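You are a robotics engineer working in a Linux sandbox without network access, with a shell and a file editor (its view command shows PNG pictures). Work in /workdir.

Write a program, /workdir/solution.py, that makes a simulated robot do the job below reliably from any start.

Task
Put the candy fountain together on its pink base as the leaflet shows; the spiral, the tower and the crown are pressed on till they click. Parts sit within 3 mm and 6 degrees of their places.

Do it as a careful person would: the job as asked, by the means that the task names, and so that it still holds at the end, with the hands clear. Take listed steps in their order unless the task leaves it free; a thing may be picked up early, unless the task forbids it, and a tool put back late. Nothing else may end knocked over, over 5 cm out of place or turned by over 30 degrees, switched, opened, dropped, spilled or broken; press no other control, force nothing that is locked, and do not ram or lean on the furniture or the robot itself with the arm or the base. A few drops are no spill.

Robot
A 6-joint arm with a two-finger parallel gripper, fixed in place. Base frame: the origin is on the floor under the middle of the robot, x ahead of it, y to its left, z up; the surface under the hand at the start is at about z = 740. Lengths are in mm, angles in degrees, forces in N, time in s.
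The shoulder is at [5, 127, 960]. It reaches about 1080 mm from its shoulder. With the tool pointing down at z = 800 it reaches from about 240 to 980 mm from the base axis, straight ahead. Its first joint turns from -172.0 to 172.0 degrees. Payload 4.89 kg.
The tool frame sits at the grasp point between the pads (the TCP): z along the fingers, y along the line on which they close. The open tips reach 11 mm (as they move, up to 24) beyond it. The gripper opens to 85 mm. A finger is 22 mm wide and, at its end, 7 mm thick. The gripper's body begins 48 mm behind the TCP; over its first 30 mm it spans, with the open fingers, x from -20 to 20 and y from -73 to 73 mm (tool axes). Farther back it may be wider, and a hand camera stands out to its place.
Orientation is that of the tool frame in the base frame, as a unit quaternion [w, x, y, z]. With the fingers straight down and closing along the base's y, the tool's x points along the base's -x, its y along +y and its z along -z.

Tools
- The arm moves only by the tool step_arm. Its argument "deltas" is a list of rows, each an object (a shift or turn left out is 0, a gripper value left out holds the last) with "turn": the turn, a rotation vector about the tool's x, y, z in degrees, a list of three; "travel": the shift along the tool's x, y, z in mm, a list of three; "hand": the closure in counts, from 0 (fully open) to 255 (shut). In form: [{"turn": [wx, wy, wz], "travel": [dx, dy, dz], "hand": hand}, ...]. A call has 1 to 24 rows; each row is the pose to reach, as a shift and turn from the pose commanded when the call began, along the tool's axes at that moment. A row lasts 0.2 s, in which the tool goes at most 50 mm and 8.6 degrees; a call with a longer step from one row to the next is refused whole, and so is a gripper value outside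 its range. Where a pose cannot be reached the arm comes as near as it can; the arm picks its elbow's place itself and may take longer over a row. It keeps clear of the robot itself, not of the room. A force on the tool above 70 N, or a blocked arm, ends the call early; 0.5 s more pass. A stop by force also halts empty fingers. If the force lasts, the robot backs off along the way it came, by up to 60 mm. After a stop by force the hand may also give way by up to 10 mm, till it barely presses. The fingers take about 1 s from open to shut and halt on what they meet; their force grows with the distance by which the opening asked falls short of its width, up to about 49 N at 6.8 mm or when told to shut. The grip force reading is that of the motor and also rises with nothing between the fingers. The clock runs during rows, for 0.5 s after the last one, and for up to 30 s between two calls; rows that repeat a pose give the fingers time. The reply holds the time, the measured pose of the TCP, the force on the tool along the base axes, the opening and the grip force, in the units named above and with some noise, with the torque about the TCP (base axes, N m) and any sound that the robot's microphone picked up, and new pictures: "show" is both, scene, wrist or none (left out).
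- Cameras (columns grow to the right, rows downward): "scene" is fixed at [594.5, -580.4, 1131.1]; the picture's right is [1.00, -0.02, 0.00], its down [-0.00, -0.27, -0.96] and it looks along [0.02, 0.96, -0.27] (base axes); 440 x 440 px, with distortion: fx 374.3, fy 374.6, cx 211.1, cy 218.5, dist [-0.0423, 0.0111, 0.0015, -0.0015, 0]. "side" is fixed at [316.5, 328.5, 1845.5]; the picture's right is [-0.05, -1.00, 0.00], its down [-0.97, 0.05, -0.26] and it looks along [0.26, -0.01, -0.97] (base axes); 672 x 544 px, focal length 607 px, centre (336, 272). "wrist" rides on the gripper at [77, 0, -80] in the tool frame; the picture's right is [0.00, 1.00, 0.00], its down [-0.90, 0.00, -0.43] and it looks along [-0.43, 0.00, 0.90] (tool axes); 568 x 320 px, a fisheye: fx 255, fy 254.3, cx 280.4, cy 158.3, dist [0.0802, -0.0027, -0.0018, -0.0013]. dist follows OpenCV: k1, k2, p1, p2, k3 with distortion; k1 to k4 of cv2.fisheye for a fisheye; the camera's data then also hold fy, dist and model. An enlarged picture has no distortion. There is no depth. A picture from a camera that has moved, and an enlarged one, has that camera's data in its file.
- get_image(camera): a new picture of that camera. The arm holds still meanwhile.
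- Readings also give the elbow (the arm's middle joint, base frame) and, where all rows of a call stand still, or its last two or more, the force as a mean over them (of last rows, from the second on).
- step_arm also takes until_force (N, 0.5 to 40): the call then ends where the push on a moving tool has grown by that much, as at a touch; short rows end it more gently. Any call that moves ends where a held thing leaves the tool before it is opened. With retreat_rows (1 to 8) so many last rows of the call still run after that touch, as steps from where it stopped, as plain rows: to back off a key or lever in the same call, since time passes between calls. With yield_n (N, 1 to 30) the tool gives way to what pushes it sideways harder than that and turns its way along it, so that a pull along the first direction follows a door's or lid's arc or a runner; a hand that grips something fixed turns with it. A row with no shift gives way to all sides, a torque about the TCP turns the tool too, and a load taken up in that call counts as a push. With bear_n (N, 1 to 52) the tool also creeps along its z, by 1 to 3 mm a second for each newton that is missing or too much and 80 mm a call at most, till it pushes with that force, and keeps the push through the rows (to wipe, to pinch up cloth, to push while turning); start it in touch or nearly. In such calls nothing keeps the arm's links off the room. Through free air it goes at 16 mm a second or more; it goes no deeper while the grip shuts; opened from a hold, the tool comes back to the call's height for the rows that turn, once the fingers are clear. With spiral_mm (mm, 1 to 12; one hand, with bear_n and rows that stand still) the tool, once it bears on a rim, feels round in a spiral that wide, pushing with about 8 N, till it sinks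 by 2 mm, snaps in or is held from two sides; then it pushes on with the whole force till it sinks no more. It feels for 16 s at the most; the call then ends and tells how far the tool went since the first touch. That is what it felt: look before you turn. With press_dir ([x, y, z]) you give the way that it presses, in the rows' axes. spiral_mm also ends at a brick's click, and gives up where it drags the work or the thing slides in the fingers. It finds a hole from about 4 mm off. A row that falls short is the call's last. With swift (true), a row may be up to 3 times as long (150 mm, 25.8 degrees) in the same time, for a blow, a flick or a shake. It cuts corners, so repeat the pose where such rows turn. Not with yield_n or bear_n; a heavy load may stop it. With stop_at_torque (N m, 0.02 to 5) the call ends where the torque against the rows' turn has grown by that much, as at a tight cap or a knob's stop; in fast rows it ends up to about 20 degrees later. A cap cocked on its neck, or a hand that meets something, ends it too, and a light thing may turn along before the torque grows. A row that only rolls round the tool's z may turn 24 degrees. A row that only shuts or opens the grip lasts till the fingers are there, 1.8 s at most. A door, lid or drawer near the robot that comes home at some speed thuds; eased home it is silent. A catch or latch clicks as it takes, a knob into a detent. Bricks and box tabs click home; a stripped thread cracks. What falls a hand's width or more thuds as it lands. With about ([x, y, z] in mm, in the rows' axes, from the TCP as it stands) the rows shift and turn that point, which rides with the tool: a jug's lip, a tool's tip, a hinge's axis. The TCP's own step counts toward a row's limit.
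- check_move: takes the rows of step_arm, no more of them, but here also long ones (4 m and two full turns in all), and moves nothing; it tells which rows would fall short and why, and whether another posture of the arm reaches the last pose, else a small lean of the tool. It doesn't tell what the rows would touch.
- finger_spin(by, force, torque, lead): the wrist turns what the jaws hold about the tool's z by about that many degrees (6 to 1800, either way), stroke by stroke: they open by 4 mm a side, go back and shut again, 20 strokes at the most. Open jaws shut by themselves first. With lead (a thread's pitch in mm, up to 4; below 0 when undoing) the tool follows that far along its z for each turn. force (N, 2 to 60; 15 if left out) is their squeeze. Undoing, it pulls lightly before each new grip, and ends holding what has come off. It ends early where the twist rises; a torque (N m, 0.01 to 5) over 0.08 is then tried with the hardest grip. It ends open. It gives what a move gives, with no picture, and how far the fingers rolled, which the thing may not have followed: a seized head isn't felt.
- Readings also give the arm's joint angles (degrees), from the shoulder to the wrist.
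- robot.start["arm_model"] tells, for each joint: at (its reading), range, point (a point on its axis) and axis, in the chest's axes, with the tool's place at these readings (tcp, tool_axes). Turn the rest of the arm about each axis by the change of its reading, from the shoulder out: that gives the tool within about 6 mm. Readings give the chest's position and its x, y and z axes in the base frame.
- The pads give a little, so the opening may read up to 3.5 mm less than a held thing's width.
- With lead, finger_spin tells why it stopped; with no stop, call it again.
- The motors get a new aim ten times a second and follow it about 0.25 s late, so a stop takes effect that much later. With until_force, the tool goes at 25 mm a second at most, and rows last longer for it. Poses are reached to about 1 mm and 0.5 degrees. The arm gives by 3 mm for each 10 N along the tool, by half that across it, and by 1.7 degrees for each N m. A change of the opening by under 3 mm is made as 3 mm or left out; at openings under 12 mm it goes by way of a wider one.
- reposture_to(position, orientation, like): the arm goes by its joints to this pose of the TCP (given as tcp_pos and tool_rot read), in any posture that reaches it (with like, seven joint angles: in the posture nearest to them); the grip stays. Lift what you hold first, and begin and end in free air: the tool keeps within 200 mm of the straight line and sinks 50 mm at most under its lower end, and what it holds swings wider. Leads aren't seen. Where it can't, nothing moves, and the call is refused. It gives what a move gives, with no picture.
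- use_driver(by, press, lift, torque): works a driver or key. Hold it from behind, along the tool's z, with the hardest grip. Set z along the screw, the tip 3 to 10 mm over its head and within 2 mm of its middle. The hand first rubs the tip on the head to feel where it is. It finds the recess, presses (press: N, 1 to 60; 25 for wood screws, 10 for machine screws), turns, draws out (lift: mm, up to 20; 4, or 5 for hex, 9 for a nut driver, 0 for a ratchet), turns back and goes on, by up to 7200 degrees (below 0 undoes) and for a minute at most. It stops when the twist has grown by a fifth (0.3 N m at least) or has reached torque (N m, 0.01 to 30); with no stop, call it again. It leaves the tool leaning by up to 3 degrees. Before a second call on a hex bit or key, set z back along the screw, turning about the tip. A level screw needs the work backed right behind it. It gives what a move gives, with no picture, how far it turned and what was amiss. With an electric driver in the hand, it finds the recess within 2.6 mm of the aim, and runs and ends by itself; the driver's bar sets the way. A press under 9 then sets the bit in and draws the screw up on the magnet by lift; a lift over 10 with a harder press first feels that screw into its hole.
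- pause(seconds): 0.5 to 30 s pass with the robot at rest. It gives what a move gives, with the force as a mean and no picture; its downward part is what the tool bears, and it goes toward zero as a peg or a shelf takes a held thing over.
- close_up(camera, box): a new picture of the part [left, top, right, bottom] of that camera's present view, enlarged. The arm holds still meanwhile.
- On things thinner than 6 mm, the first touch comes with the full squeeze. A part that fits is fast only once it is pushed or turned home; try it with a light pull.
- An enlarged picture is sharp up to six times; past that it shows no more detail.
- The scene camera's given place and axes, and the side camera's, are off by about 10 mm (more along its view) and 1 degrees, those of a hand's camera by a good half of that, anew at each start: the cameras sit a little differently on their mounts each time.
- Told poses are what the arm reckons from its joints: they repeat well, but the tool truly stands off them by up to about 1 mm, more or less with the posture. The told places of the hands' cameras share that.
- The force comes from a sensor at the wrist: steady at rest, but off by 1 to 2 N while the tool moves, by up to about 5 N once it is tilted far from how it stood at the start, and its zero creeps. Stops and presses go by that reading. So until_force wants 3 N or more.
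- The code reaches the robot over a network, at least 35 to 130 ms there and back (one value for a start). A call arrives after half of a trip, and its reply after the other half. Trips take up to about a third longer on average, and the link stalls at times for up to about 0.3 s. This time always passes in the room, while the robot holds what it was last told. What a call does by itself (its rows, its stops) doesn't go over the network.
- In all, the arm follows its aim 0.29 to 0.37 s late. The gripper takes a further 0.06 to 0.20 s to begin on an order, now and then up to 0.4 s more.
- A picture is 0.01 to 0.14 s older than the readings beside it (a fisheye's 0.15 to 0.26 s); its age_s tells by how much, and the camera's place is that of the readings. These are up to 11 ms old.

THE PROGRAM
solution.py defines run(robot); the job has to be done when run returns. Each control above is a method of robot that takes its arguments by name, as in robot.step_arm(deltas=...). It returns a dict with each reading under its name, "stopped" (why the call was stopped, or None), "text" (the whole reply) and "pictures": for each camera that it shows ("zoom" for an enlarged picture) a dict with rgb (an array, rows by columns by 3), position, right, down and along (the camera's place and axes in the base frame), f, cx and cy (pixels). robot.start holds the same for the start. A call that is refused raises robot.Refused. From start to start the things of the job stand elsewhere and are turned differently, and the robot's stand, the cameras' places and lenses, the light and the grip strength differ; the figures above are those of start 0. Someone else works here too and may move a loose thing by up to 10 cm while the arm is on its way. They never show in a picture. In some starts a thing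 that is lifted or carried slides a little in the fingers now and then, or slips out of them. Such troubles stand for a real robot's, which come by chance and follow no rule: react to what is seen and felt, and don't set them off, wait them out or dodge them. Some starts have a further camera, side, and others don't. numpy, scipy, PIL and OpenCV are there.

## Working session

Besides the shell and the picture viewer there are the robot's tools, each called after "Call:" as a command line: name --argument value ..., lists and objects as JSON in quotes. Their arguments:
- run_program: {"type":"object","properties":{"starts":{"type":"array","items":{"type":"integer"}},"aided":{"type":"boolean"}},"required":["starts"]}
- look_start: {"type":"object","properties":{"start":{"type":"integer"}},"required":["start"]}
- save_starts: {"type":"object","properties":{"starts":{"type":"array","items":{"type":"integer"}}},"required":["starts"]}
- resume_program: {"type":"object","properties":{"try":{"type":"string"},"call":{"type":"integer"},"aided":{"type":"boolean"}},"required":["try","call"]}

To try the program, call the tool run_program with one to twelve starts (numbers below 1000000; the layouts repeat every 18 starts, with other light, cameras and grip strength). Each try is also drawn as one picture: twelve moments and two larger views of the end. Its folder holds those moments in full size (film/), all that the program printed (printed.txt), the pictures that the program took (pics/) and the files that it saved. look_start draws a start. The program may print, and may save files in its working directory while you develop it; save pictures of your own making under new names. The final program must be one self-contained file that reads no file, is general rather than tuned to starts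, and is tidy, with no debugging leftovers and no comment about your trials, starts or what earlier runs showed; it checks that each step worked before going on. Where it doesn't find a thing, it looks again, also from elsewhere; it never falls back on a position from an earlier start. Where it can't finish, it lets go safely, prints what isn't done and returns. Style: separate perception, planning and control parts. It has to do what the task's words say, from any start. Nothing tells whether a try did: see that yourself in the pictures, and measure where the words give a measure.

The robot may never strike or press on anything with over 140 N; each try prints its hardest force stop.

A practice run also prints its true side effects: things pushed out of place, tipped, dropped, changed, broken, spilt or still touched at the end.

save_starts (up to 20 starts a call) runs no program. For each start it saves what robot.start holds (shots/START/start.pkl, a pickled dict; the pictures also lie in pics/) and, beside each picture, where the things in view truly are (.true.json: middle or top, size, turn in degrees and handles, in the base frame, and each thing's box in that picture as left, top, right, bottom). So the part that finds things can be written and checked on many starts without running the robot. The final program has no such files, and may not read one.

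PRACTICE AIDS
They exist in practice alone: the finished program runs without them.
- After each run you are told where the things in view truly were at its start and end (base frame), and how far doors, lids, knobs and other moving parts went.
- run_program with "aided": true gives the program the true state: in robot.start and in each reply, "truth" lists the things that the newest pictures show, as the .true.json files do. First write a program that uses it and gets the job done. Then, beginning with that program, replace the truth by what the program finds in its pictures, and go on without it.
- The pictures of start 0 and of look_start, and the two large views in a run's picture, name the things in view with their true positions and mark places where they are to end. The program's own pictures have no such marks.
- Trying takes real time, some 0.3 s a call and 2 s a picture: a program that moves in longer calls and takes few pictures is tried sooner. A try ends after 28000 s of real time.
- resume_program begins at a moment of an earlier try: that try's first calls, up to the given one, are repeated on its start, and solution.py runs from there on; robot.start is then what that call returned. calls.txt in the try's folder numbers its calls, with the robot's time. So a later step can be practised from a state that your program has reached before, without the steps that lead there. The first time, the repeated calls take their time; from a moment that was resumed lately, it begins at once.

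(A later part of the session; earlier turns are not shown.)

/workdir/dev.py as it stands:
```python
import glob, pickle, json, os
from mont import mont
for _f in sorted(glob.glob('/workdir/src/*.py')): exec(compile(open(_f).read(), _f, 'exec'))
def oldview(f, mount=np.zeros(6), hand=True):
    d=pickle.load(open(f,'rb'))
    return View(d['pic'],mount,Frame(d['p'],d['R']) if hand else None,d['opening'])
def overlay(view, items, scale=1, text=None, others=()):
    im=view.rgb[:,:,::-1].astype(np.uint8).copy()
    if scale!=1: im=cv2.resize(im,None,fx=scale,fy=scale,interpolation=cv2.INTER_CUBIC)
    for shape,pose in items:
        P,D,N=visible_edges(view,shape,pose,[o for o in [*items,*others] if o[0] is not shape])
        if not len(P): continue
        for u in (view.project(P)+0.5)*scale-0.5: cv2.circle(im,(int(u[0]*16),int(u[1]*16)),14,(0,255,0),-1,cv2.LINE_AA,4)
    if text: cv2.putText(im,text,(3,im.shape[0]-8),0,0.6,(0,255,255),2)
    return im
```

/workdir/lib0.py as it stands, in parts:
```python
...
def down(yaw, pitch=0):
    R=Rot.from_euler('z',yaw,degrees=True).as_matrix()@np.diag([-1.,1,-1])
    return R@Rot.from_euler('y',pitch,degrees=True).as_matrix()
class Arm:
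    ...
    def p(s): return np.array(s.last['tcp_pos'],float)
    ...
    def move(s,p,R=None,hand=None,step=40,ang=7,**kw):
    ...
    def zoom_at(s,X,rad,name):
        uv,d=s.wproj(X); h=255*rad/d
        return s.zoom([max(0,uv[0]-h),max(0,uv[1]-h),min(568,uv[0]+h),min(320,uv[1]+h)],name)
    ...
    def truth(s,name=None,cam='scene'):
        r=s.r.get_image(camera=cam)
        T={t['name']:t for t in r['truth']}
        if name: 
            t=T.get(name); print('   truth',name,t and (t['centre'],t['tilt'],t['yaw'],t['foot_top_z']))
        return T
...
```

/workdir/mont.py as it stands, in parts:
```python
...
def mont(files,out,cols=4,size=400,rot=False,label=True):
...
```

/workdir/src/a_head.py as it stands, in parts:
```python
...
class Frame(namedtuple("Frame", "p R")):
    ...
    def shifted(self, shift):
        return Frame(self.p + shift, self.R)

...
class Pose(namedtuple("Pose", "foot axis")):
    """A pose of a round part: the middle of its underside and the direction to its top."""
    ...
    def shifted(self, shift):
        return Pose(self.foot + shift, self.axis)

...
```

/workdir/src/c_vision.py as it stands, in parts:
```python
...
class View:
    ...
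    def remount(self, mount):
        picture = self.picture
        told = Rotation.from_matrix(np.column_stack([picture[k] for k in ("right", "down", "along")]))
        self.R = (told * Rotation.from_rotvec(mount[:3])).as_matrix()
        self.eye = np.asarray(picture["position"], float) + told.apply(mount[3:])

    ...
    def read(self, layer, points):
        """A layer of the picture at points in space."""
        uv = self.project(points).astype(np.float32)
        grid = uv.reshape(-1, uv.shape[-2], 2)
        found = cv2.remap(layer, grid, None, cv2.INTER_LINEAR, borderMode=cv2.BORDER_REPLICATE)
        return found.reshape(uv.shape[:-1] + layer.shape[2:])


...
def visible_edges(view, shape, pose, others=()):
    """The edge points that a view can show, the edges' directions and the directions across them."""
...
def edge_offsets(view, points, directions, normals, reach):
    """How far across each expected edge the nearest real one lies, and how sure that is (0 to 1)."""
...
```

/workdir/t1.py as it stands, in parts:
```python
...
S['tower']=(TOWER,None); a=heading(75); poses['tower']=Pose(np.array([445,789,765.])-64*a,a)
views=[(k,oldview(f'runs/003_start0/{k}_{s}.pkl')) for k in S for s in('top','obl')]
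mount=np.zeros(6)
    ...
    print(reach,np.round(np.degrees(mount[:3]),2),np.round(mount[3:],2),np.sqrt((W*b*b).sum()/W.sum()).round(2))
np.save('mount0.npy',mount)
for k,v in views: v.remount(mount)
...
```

View /workdir/view/a.png

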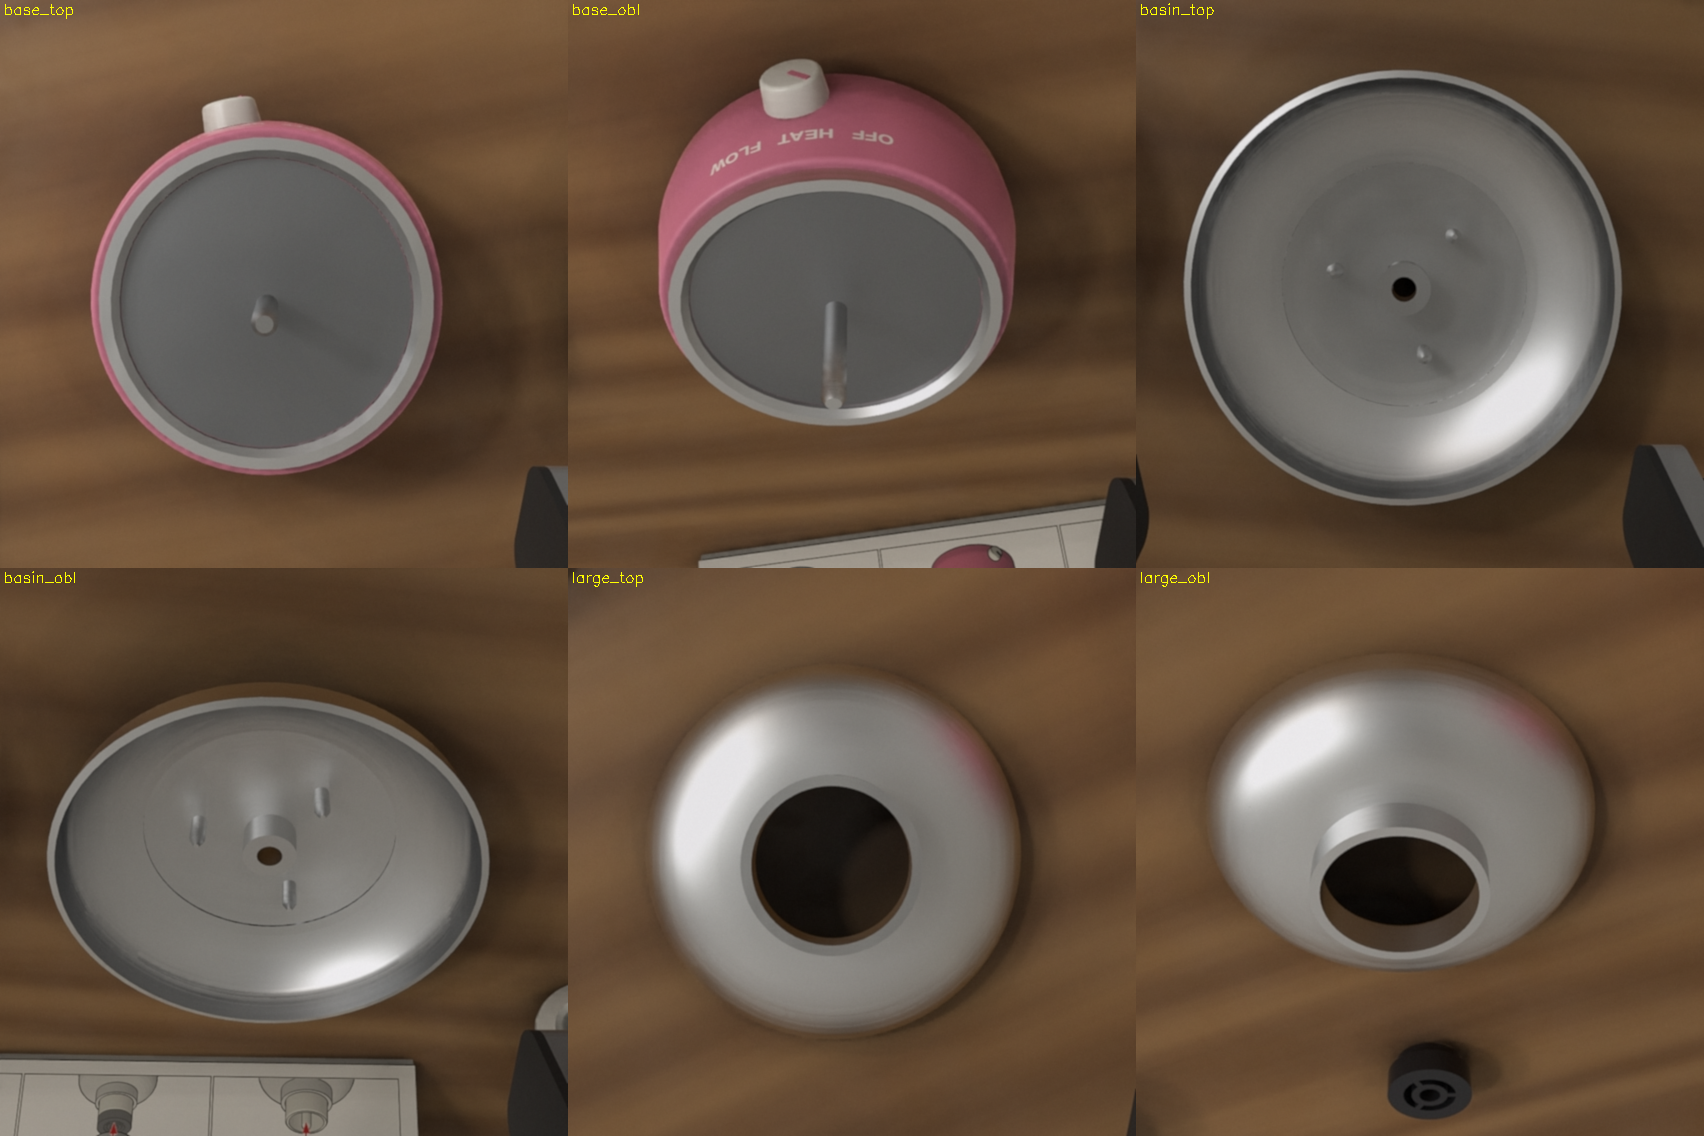

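View /workdir/view/b.png

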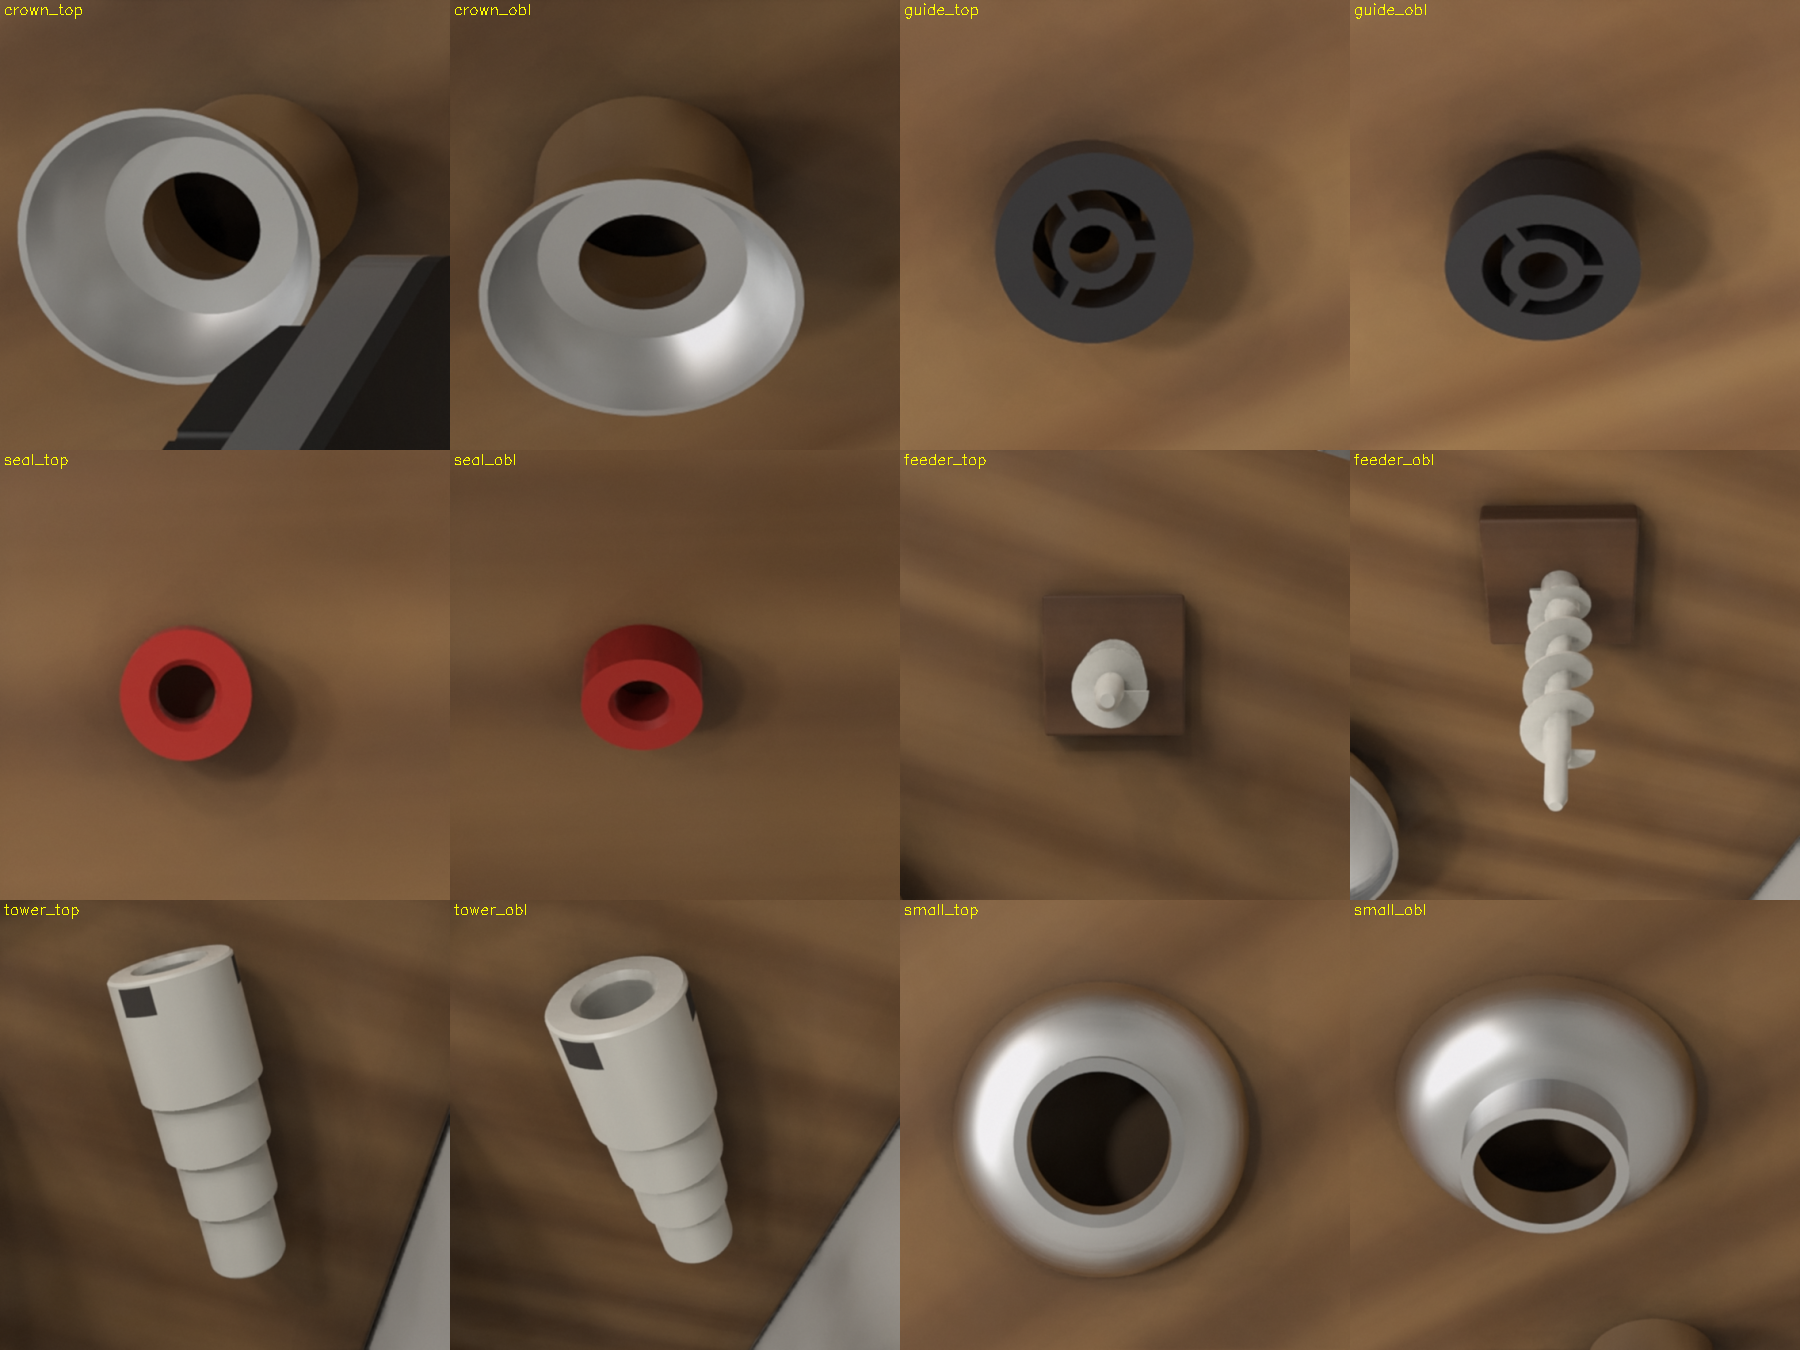

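```bash
cd /workdir && python3 - <<'E'
from mont import mont
import glob
fs=sorted(glob.glob('runs/003_start0/cell_*.png'))
mont(fs,'view/a.png',4,420)
E
cat mont.py
```

```text
import sys, cv2, numpy as np, os
def mont(files,out,cols=4,size=400,rot=False,label=True):
    L=[]
    for f in files:
        im=cv2.imread(f) if isinstance(f,str) else f
        if im is None: im=np.zeros((size,size,3),np.uint8)
        if rot: im=im[::-1,::-1].copy()
        s=size/max(im.shape[:2]); im=cv2.resize(im,None,fx=s,fy=s,interpolation=cv2.INTER_AREA if s<1 else cv2.INTER_CUBIC)
        if label and isinstance(f,str): cv2.putText(im,os.path.basename(f)[:-4],(3,14),0,0.5,(0,255,255),1)
        L.append(im)
    H=max(x.shape[0] for x in L); W=max(x.shape[1] for x in L)
    L=[cv2.copyMakeBorder(x,0,H-x.shape[0],0,W-x.shape[1],0) for x in L]
    while len(L)%cols: L.append(np.zeros_like(L[0]))
    cv2.imwrite(out,np.vstack([np.hstack(L[i:i+cols]) for i in range(0,len(L),cols)]))
if __name__=='__main__':
    mont(sys.argv[5:],sys.argv[1],int(sys.argv[2]),int(sys.argv[3]),sys.argv[4]=='r')
```

View /workdir/view/a.png

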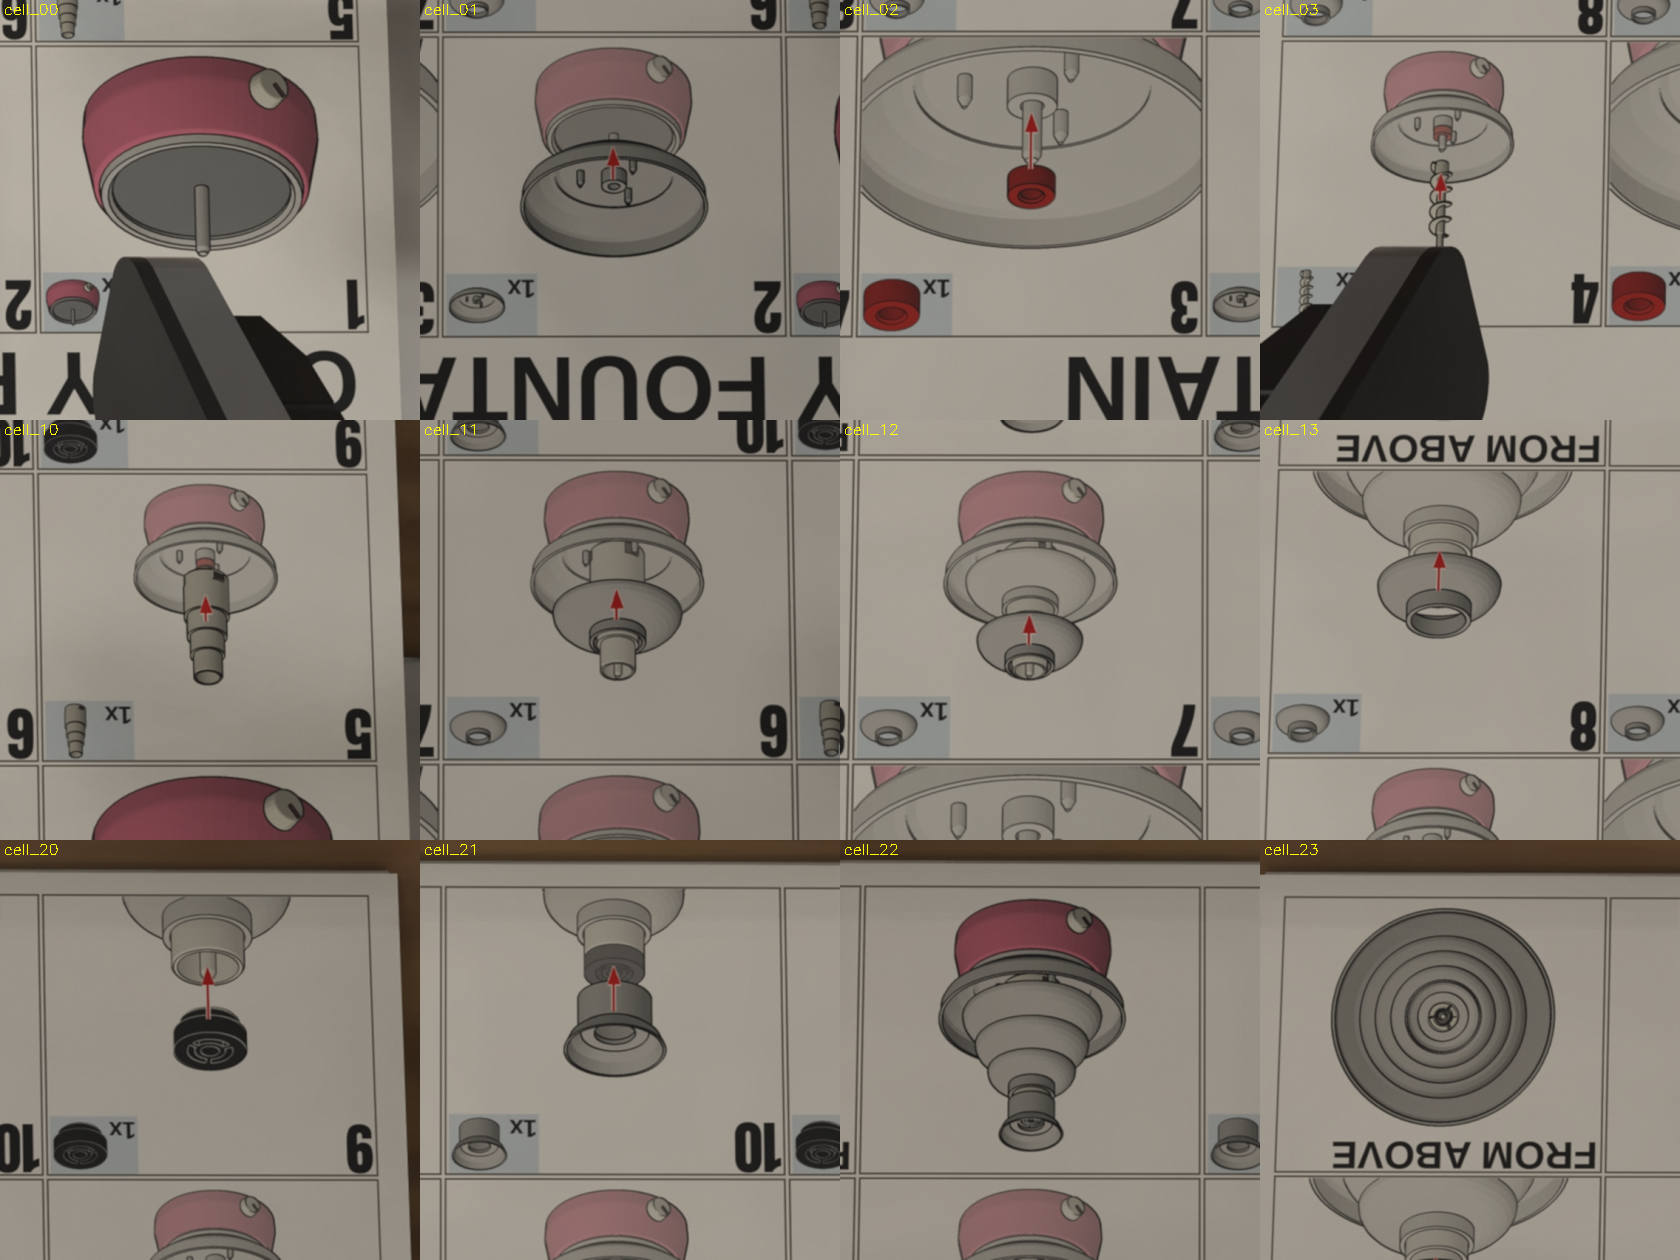

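```bash
cd /workdir && cat > t2.py <<'E'
from dev import *
import copy
S={'base':(BASE,[585.8,384.8,740]),'basin':(BASIN,[480,559,740]),'seal':(SEAL,[411,379,740]),'large':(LARGE,[745,261,740]),'medium':(MEDIUM,[672,109,740]),'small':(SMALL,[840,120,740]),'guide':(GUIDE,[853,309,740]),'crown':(CROWN,[936,165,740])}
poses={k:Pose(np.array(v[1],float),UP) for k,v in S.items()}
views=[(k,oldview(f'runs/003_start0/{k}_{s}.pkl')) for k in S for s in('top','obl')]
mount=np.load('mount0.npy')
# rectified pictures: unroll radial profile at the top plane
def radial(v,pose,h,rmax):
    rs=np.arange(0,rmax,0.1); a=np.linspace(0,2*np.pi,360,endpoint=False)
    P=pose.at(h)+rs[None,:,None]*np.stack([np.cos(a),np.sin(a),0*a],1)[:,None,:]
    return v.read(v.rgb,P)[:,:,::-1].astype(np.uint8)
for it,reach in enumerate([6,5,4,3,3,2,2,1.5,1,1,.7,.7,.5,.5]):
    names=list(S); n=6+2*len(names)
    A=[];b=[];W=[]
    for k,v in views:
        v.remount(mount)
        sh=copy.copy(S[k][0]); 
        keep={'base':[],'basin':[(78,36)],'seal':[(10,9)],'large':[],'medium':[],'small':[],'guide':[(16,16)],'crown':[(27,32)]}[k]
        if not keep: continue
        sh.rings=np.array(keep,float); sh.flanks=sh.flanks[:0]
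        P,D,N=visible_edges(v,sh,poses[k]); o,w=edge_offsets(v,P,D,N,reach)
        J=np.zeros((len(P),n)); J[:,:6]=np.hstack([-np.cross(P-v.eye,N)@v.R,-N@v.R]); i=6+2*names.index(k); J[:,i:i+2]=N[:,:2]
        A.append(J);b.append(o);W.append(w/(1+(2*o/reach)**2))
    A=np.vstack(A);b=np.hstack(b);W=np.hstack(W)
    pr=np.r_[[1e2]*3,[.01]*3,[5]*(n-6)]
    cur=np.r_[0*mount,np.hstack([poses[k].foot[:2]-S[k][1][:2] for k in names])]
    d=np.linalg.solve((A.T*W)@A+np.diag(pr),(A.T*W)@b-pr*cur); mount+=d[:6]
    for i,k in enumerate(names): poses[k]=poses[k].shifted(np.r_[d[6+2*i:8+2*i],0])
    print(reach,np.round(np.degrees(mount[:3]),2),np.round(mount[3:],2),np.sqrt((W*b*b).sum()/W.sum()).round(2))
print({k:poses[k].foot.round(1).tolist() for k in S})
for k,v in views: v.remount(mount)
mont([overlay(v,[(S[k][0],poses[k])]) for k,v in views],'view/b.png',4,480)
E
python3 t2.py
```

```text
6 [ 0.24  0.02 -0.47] [ 5.97 -0.4  -2.73] 0.72
5 [ 0.58 -0.18 -0.42] [ 6.95  1.2  -2.74] 0.5
4 [ 0.81 -0.22 -0.36] [ 7.15  2.3  -2.83] 0.46
3 [ 1.01 -0.24 -0.3 ] [ 7.31  3.26 -3.02] 0.42
3 [ 1.05 -0.29 -0.3 ] [ 7.53  3.48 -2.95] 0.41
2 [ 1.12 -0.24 -0.28] [ 7.33  3.81 -3.15] 0.35
2 [ 1.17 -0.23 -0.28] [ 7.3   4.01 -3.18] 0.34
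1.5 [ 1.18 -0.24 -0.26] [ 7.36  4.07 -3.2 ] 0.31
1 [ 1.19 -0.25 -0.23] [ 7.41  4.14 -3.2 ] 0.27
1 [ 1.21 -0.26 -0.22] [ 7.42  4.23 -3.21] 0.27
0.7 [ 1.22 -0.23 -0.2 ] [ 7.29  4.25 -3.23] 0.23
0.7 [ 1.22 -0.22 -0.19] [ 7.23  4.24 -3.23] 0.23
0.5 [ 1.26 -0.2  -0.14] [ 7.15  4.43 -3.23] 0.19
0.5 [ 1.29 -0.18 -0.11] [ 7.08  4.64 -3.23] 0.2
{'base': [585.8, 384.8, 740.0], 'basin': [480.2, 558.7, 740.0], 'seal': [411.0, 379.0, 740.0], 'large': [745.0, 261.0, 740.0], 'medium': [672.0, 109.0, 740.0], 'small': [840.0, 120.0, 740.0], 'guide': [852.5, 309.3, 740.0], 'crown': [936.4, 164.9, 740.0]}
```

View /workdir/view/b.png

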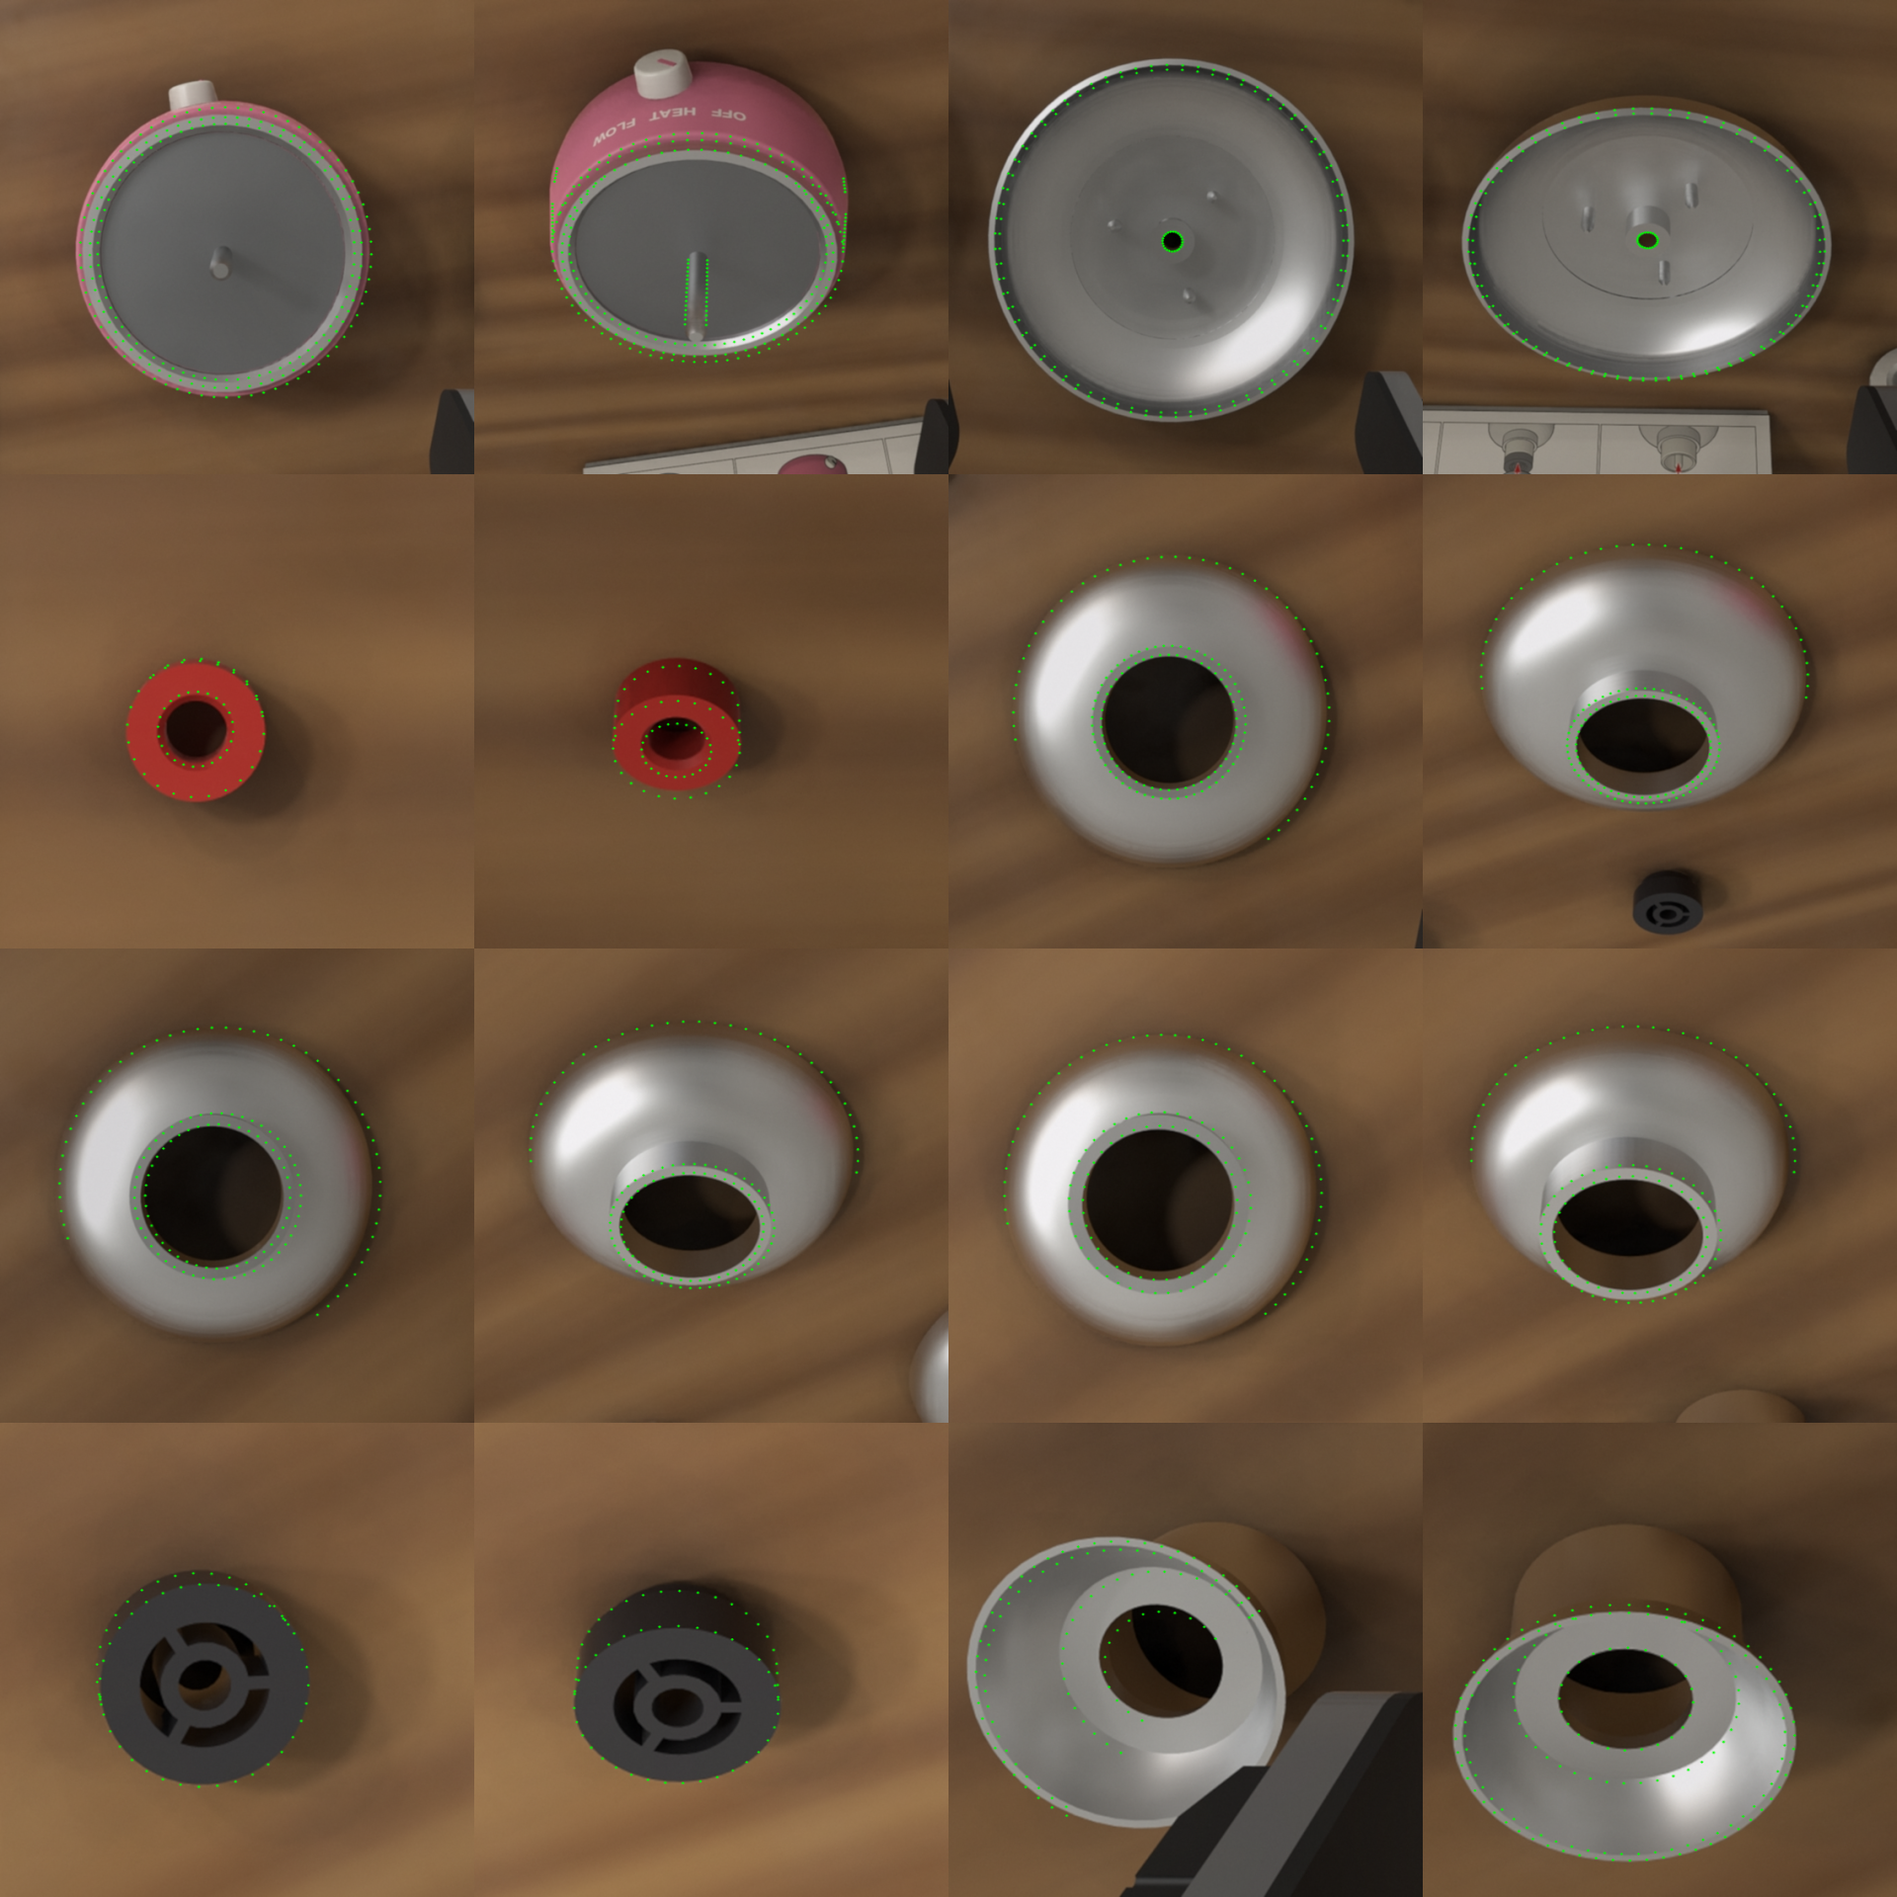

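```bash
cd /workdir && python3 - <<'E'
import pickle,glob,numpy as np
for s in [0,1,5,11,13,14,1000,50001,900003]:
    d=pickle.load(open(f'shots/{s}/start.pkl','rb')); print(s,d['chest position'],d['chest axes'][0],d['joint angles'],list(d['pictures']))
d=pickle.load(open('shots/0/start.pkl','rb')); print(d.keys()); print(d['arm_model'])
E
cat > solution.py <<'E'
import sys; sys.path.insert(0,'/workdir')
E
cat lib0.py > solution.py; cat >> solution.py <<'E'

def run(robot):
    a=Arm(robot)
    T=a.truth(cam='side')
    names={'base':'fountain base','basin':'fountain basin','seal':'spindle seal','large':'large tier','medium':'medium tier','small':'small tier','guide':'spiral guide','crown':'fountain crown','spiral':'spiral feeder','tower':'fountain tower'}
    for k,n in names.items():
        t=T[n]; X=np.array(t['centre'],float); az=np.degrees(np.arctan2(X[1],X[0]-60))
        rad=max(t['size'])*0.62+4
        V=[(190,85,0),(190,50,0),(240,62,80),(240,62,-80),(330,70,30),(200,40,-35)]
        if k=='base': V=[(230,85,0),(230,55,0),(270,62,80),(270,62,-80),(380,70,30),(250,42,-35),(280,65,150),(280,65,-150)]
        if k=='basin': V=[(210,85,0),(260,62,0),(270,66,-80),(380,70,-30),(260,50,-45)]
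        if k=='seal': V=[(190,85,0),(190,50,0),(240,62,80),(240,62,-80),(330,70,30)]
        if k=='spiral': V=[(250,75,0),(230,50,0),(230,40,45),(260,62,80),(330,70,30),(220,65,20)]
        if k=='tower': V=[(250,70,0),(260,55,10),(300,62,50),(330,70,-30)]
        if k in('large','guide'): V=[(190,70,0),(200,50,0),(240,62,70),(240,62,-60),(330,70,30)]
        for i,(d,e,y) in enumerate(V):
            a.move([a.p[0],a.p[1],max(a.p[2],920)])
            v=np.array([np.cos(np.radians(az+y))*np.cos(np.radians(e)),np.sin(np.radians(az+y))*np.cos(np.radians(e)),-np.sin(np.radians(e))])
            R=down(az+y,-(90-25.4-e)); p=X-d*v-R@np.array([77,0,-80.])
            if abs(y)>100: a.move([a.p[0],a.p[1],950],down(az))
            a.move([p[0],p[1],max(p[2],920)],R); a.move(p,R)
            r=a.zoom_at(X,rad,f'{k}_{i}')
            tt=[x for x in r['truth'] if x['name']==n]
            json.dump(tt,open(f'{k}_{i}.truth','w'))
            if tt and np.linalg.norm(np.array(tt[0]['centre'])-X)>3: print('moved',k,i,tt[0]['centre']); X=np.array(tt[0]['centre'],float)
        a.move([a.p[0],a.p[1],max(a.p[2],950)],down(az))
E
```

```text
0 [-0.2, 0.2, 960.1] [1.0, 0.0004, 0.0] [23.4, -2.8, 0.0, 104.8, 102.0, 89.9, 23.3] ['scene', 'wrist', 'side']
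1 [-0.2, -0.1, 960.0] [1.0, 0.0004, 0.0] [-7.3, -7.4, 0.0, 106.2, 98.8, 90.0, -7.3] ['scene', 'wrist', 'side']
5 [0.1, 0.1, 960.1] [1.0, 0.0, 0.0] [-11.1, 0.3, 0.0, 103.8, 104.1, 90.0, -11.1] ['scene', 'wrist', 'side']
11 [-0.1, 0.1, 960.1] [1.0, 0.0, 0.0] [7.2, 8.6, 0.0, 89.8, 98.5, 90.0, 7.2] ['scene', 'wrist', 'side']
13 [0.0, 0.0, 960.0] [1.0, 0.0, 0.0] [-97.9, 5.9, 0.0, 89.0, 95.0, 90.0, -97.8] ['scene', 'wrist', 'side']
14 [0.1, -0.1, 960.0] [1.0, -0.0002, 0.0] [-4.8, 7.3, 0.0, 88.8, 96.2, 90.0, -4.7] ['scene', 'wrist', 'side']
1000 [-0.1, -0.1, 960.1] [1.0, 0.0004, 0.0] [-6.0, 10.8, 0.0, 98.4, 109.2, 90.0, -6.0] ['scene', 'wrist', 'side']
50001 [0.0, 0.2, 960.0] [1.0, 0.0, 0.0] [45.1, -9.5, 0.0, 115.7, 106.2, 90.0, 45.0] ['scene', 'wrist', 'side']
900003 [-0.0, 0.1, 960.0] [1.0, 0.0004, 0.0] [50.9, 7.1, 0.0, 102.3, 109.4, 90.0, 51.0] ['scene', 'wrist', 'side']
dict_keys(['stopped', 'text', 'time_s', 'tcp_pos', 'tool_rot', 'wrist_force', 'ft_torque', 'opening', 'grip_force', 'joint angles', 'elbow', 'chest position', 'chest axes', 'pictures', 'arm_model'])
{'at': [23.43, -2.83, 0.0, 104.85, 101.98, 89.95, 23.35], 'range': [[-170.0, 170.0], [-95.0, 112.0], [0.0, 0.0], [2.0, 164.0], [-66.0, 273.0], [-170.0, 170.0], [-175.0, 175.0]], 'point': [[60.0, 0.0, 0.0], [5.1, 126.6, 0.0], [5.1, 126.6, 0.0], [38.0, -1.9, 424.5], [389.8, 150.5, 342.8], [339.3, 267.1, 342.8], [430.9, 306.9, 242.8]], 'axis': [[0.0, 0.0, 1.0], [-0.3976, 0.9175, 0.0], [0.0, 0.0, 0.0], [-0.3976, 0.9175, 0.0], [0.3976, -0.9175, 0.0], [-0.9175, -0.3976, 0.0007], [-0.001, 0.0005, -1.0]], 'slides': [False, False, False, False, False, False, False], 'tcp': [430.8, 307.0, 100.7], 'tool_axes': [[-1.0, -0.0014, 0.001], [-0.0014, 1.0, 0.0005], [-0.001, 0.0005, -1.0]]}
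```

Call:
run_program --starts '[0]' --aided true

```text
start 0: the program ran to its end; ended at 308 s after 237 calls; force stops 0; side effects: none; picture: runs/014_start0/film.png
truly, at the start (base frame, mm): fountain base middle [583.0, 382.0, 787.0], turned -45.0 degrees; fountain basin middle [480.0, 559.0, 758.0], turned 36.0 degrees; spindle seal middle [411.0, 379.0, 744.0], turned 42.0 degrees; large tier middle [745.0, 261.0, 756.0], turned -36.0 degrees; medium tier middle [672.0, 109.0, 754.0], turned -77.0 degrees; small tier middle [840.0, 120.0, 753.0], turned 133.0 degrees; spiral guide middle [853.0, 309.0, 748.0], turned -9.0 degrees; spiral feeder middle [278.0, 519.0, 808.0], turned -27.0 degrees; fountain tower middle [445.0, 789.0, 765.0], turned 75.0 degrees; fountain crown middle [936.0, 165.0, 756.0], turned -4.0 degrees; drying peg middle [278.0, 519.0, 753.0], turned -27.0 degrees
truly, at the end (base frame, mm): fountain base middle [583.0, 382.0, 787.0], turned -45.0 degrees; fountain basin middle [480.0, 559.0, 758.0], turned 36.0 degrees; spindle seal middle [411.0, 379.0, 744.0], turned 42.0 degrees; large tier middle [745.0, 261.0, 756.0], turned -36.0 degrees; medium tier middle [672.0, 109.0, 754.0], turned -77.0 degrees; small tier middle [840.0, 120.0, 753.0], turned 133.0 degrees; spiral guide middle [853.0, 309.0, 748.0], turned -9.0 degrees; spiral feeder middle [278.0, 519.0, 808.0], turned -27.0 degrees; fountain tower middle [445.0, 789.0, 765.0], turned 75.0 degrees; fountain crown middle [936.0, 165.0, 756.0], turned -4.0 degrees; drying peg middle [278.0, 519.0, 753.0], turned -27.0 degrees; leaflet middle [745.0, 662.0, 873.0], turned -42.0 degrees
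```

```bash
cd /workdir && python3 - <<'E'
from mont import mont
import glob
fs=sorted(glob.glob('runs/014_start0/[a-z]*_[0-9].png'))
print(len(fs))
mont(fs,'view/a.png',10,190)
E
```

```text
56
```

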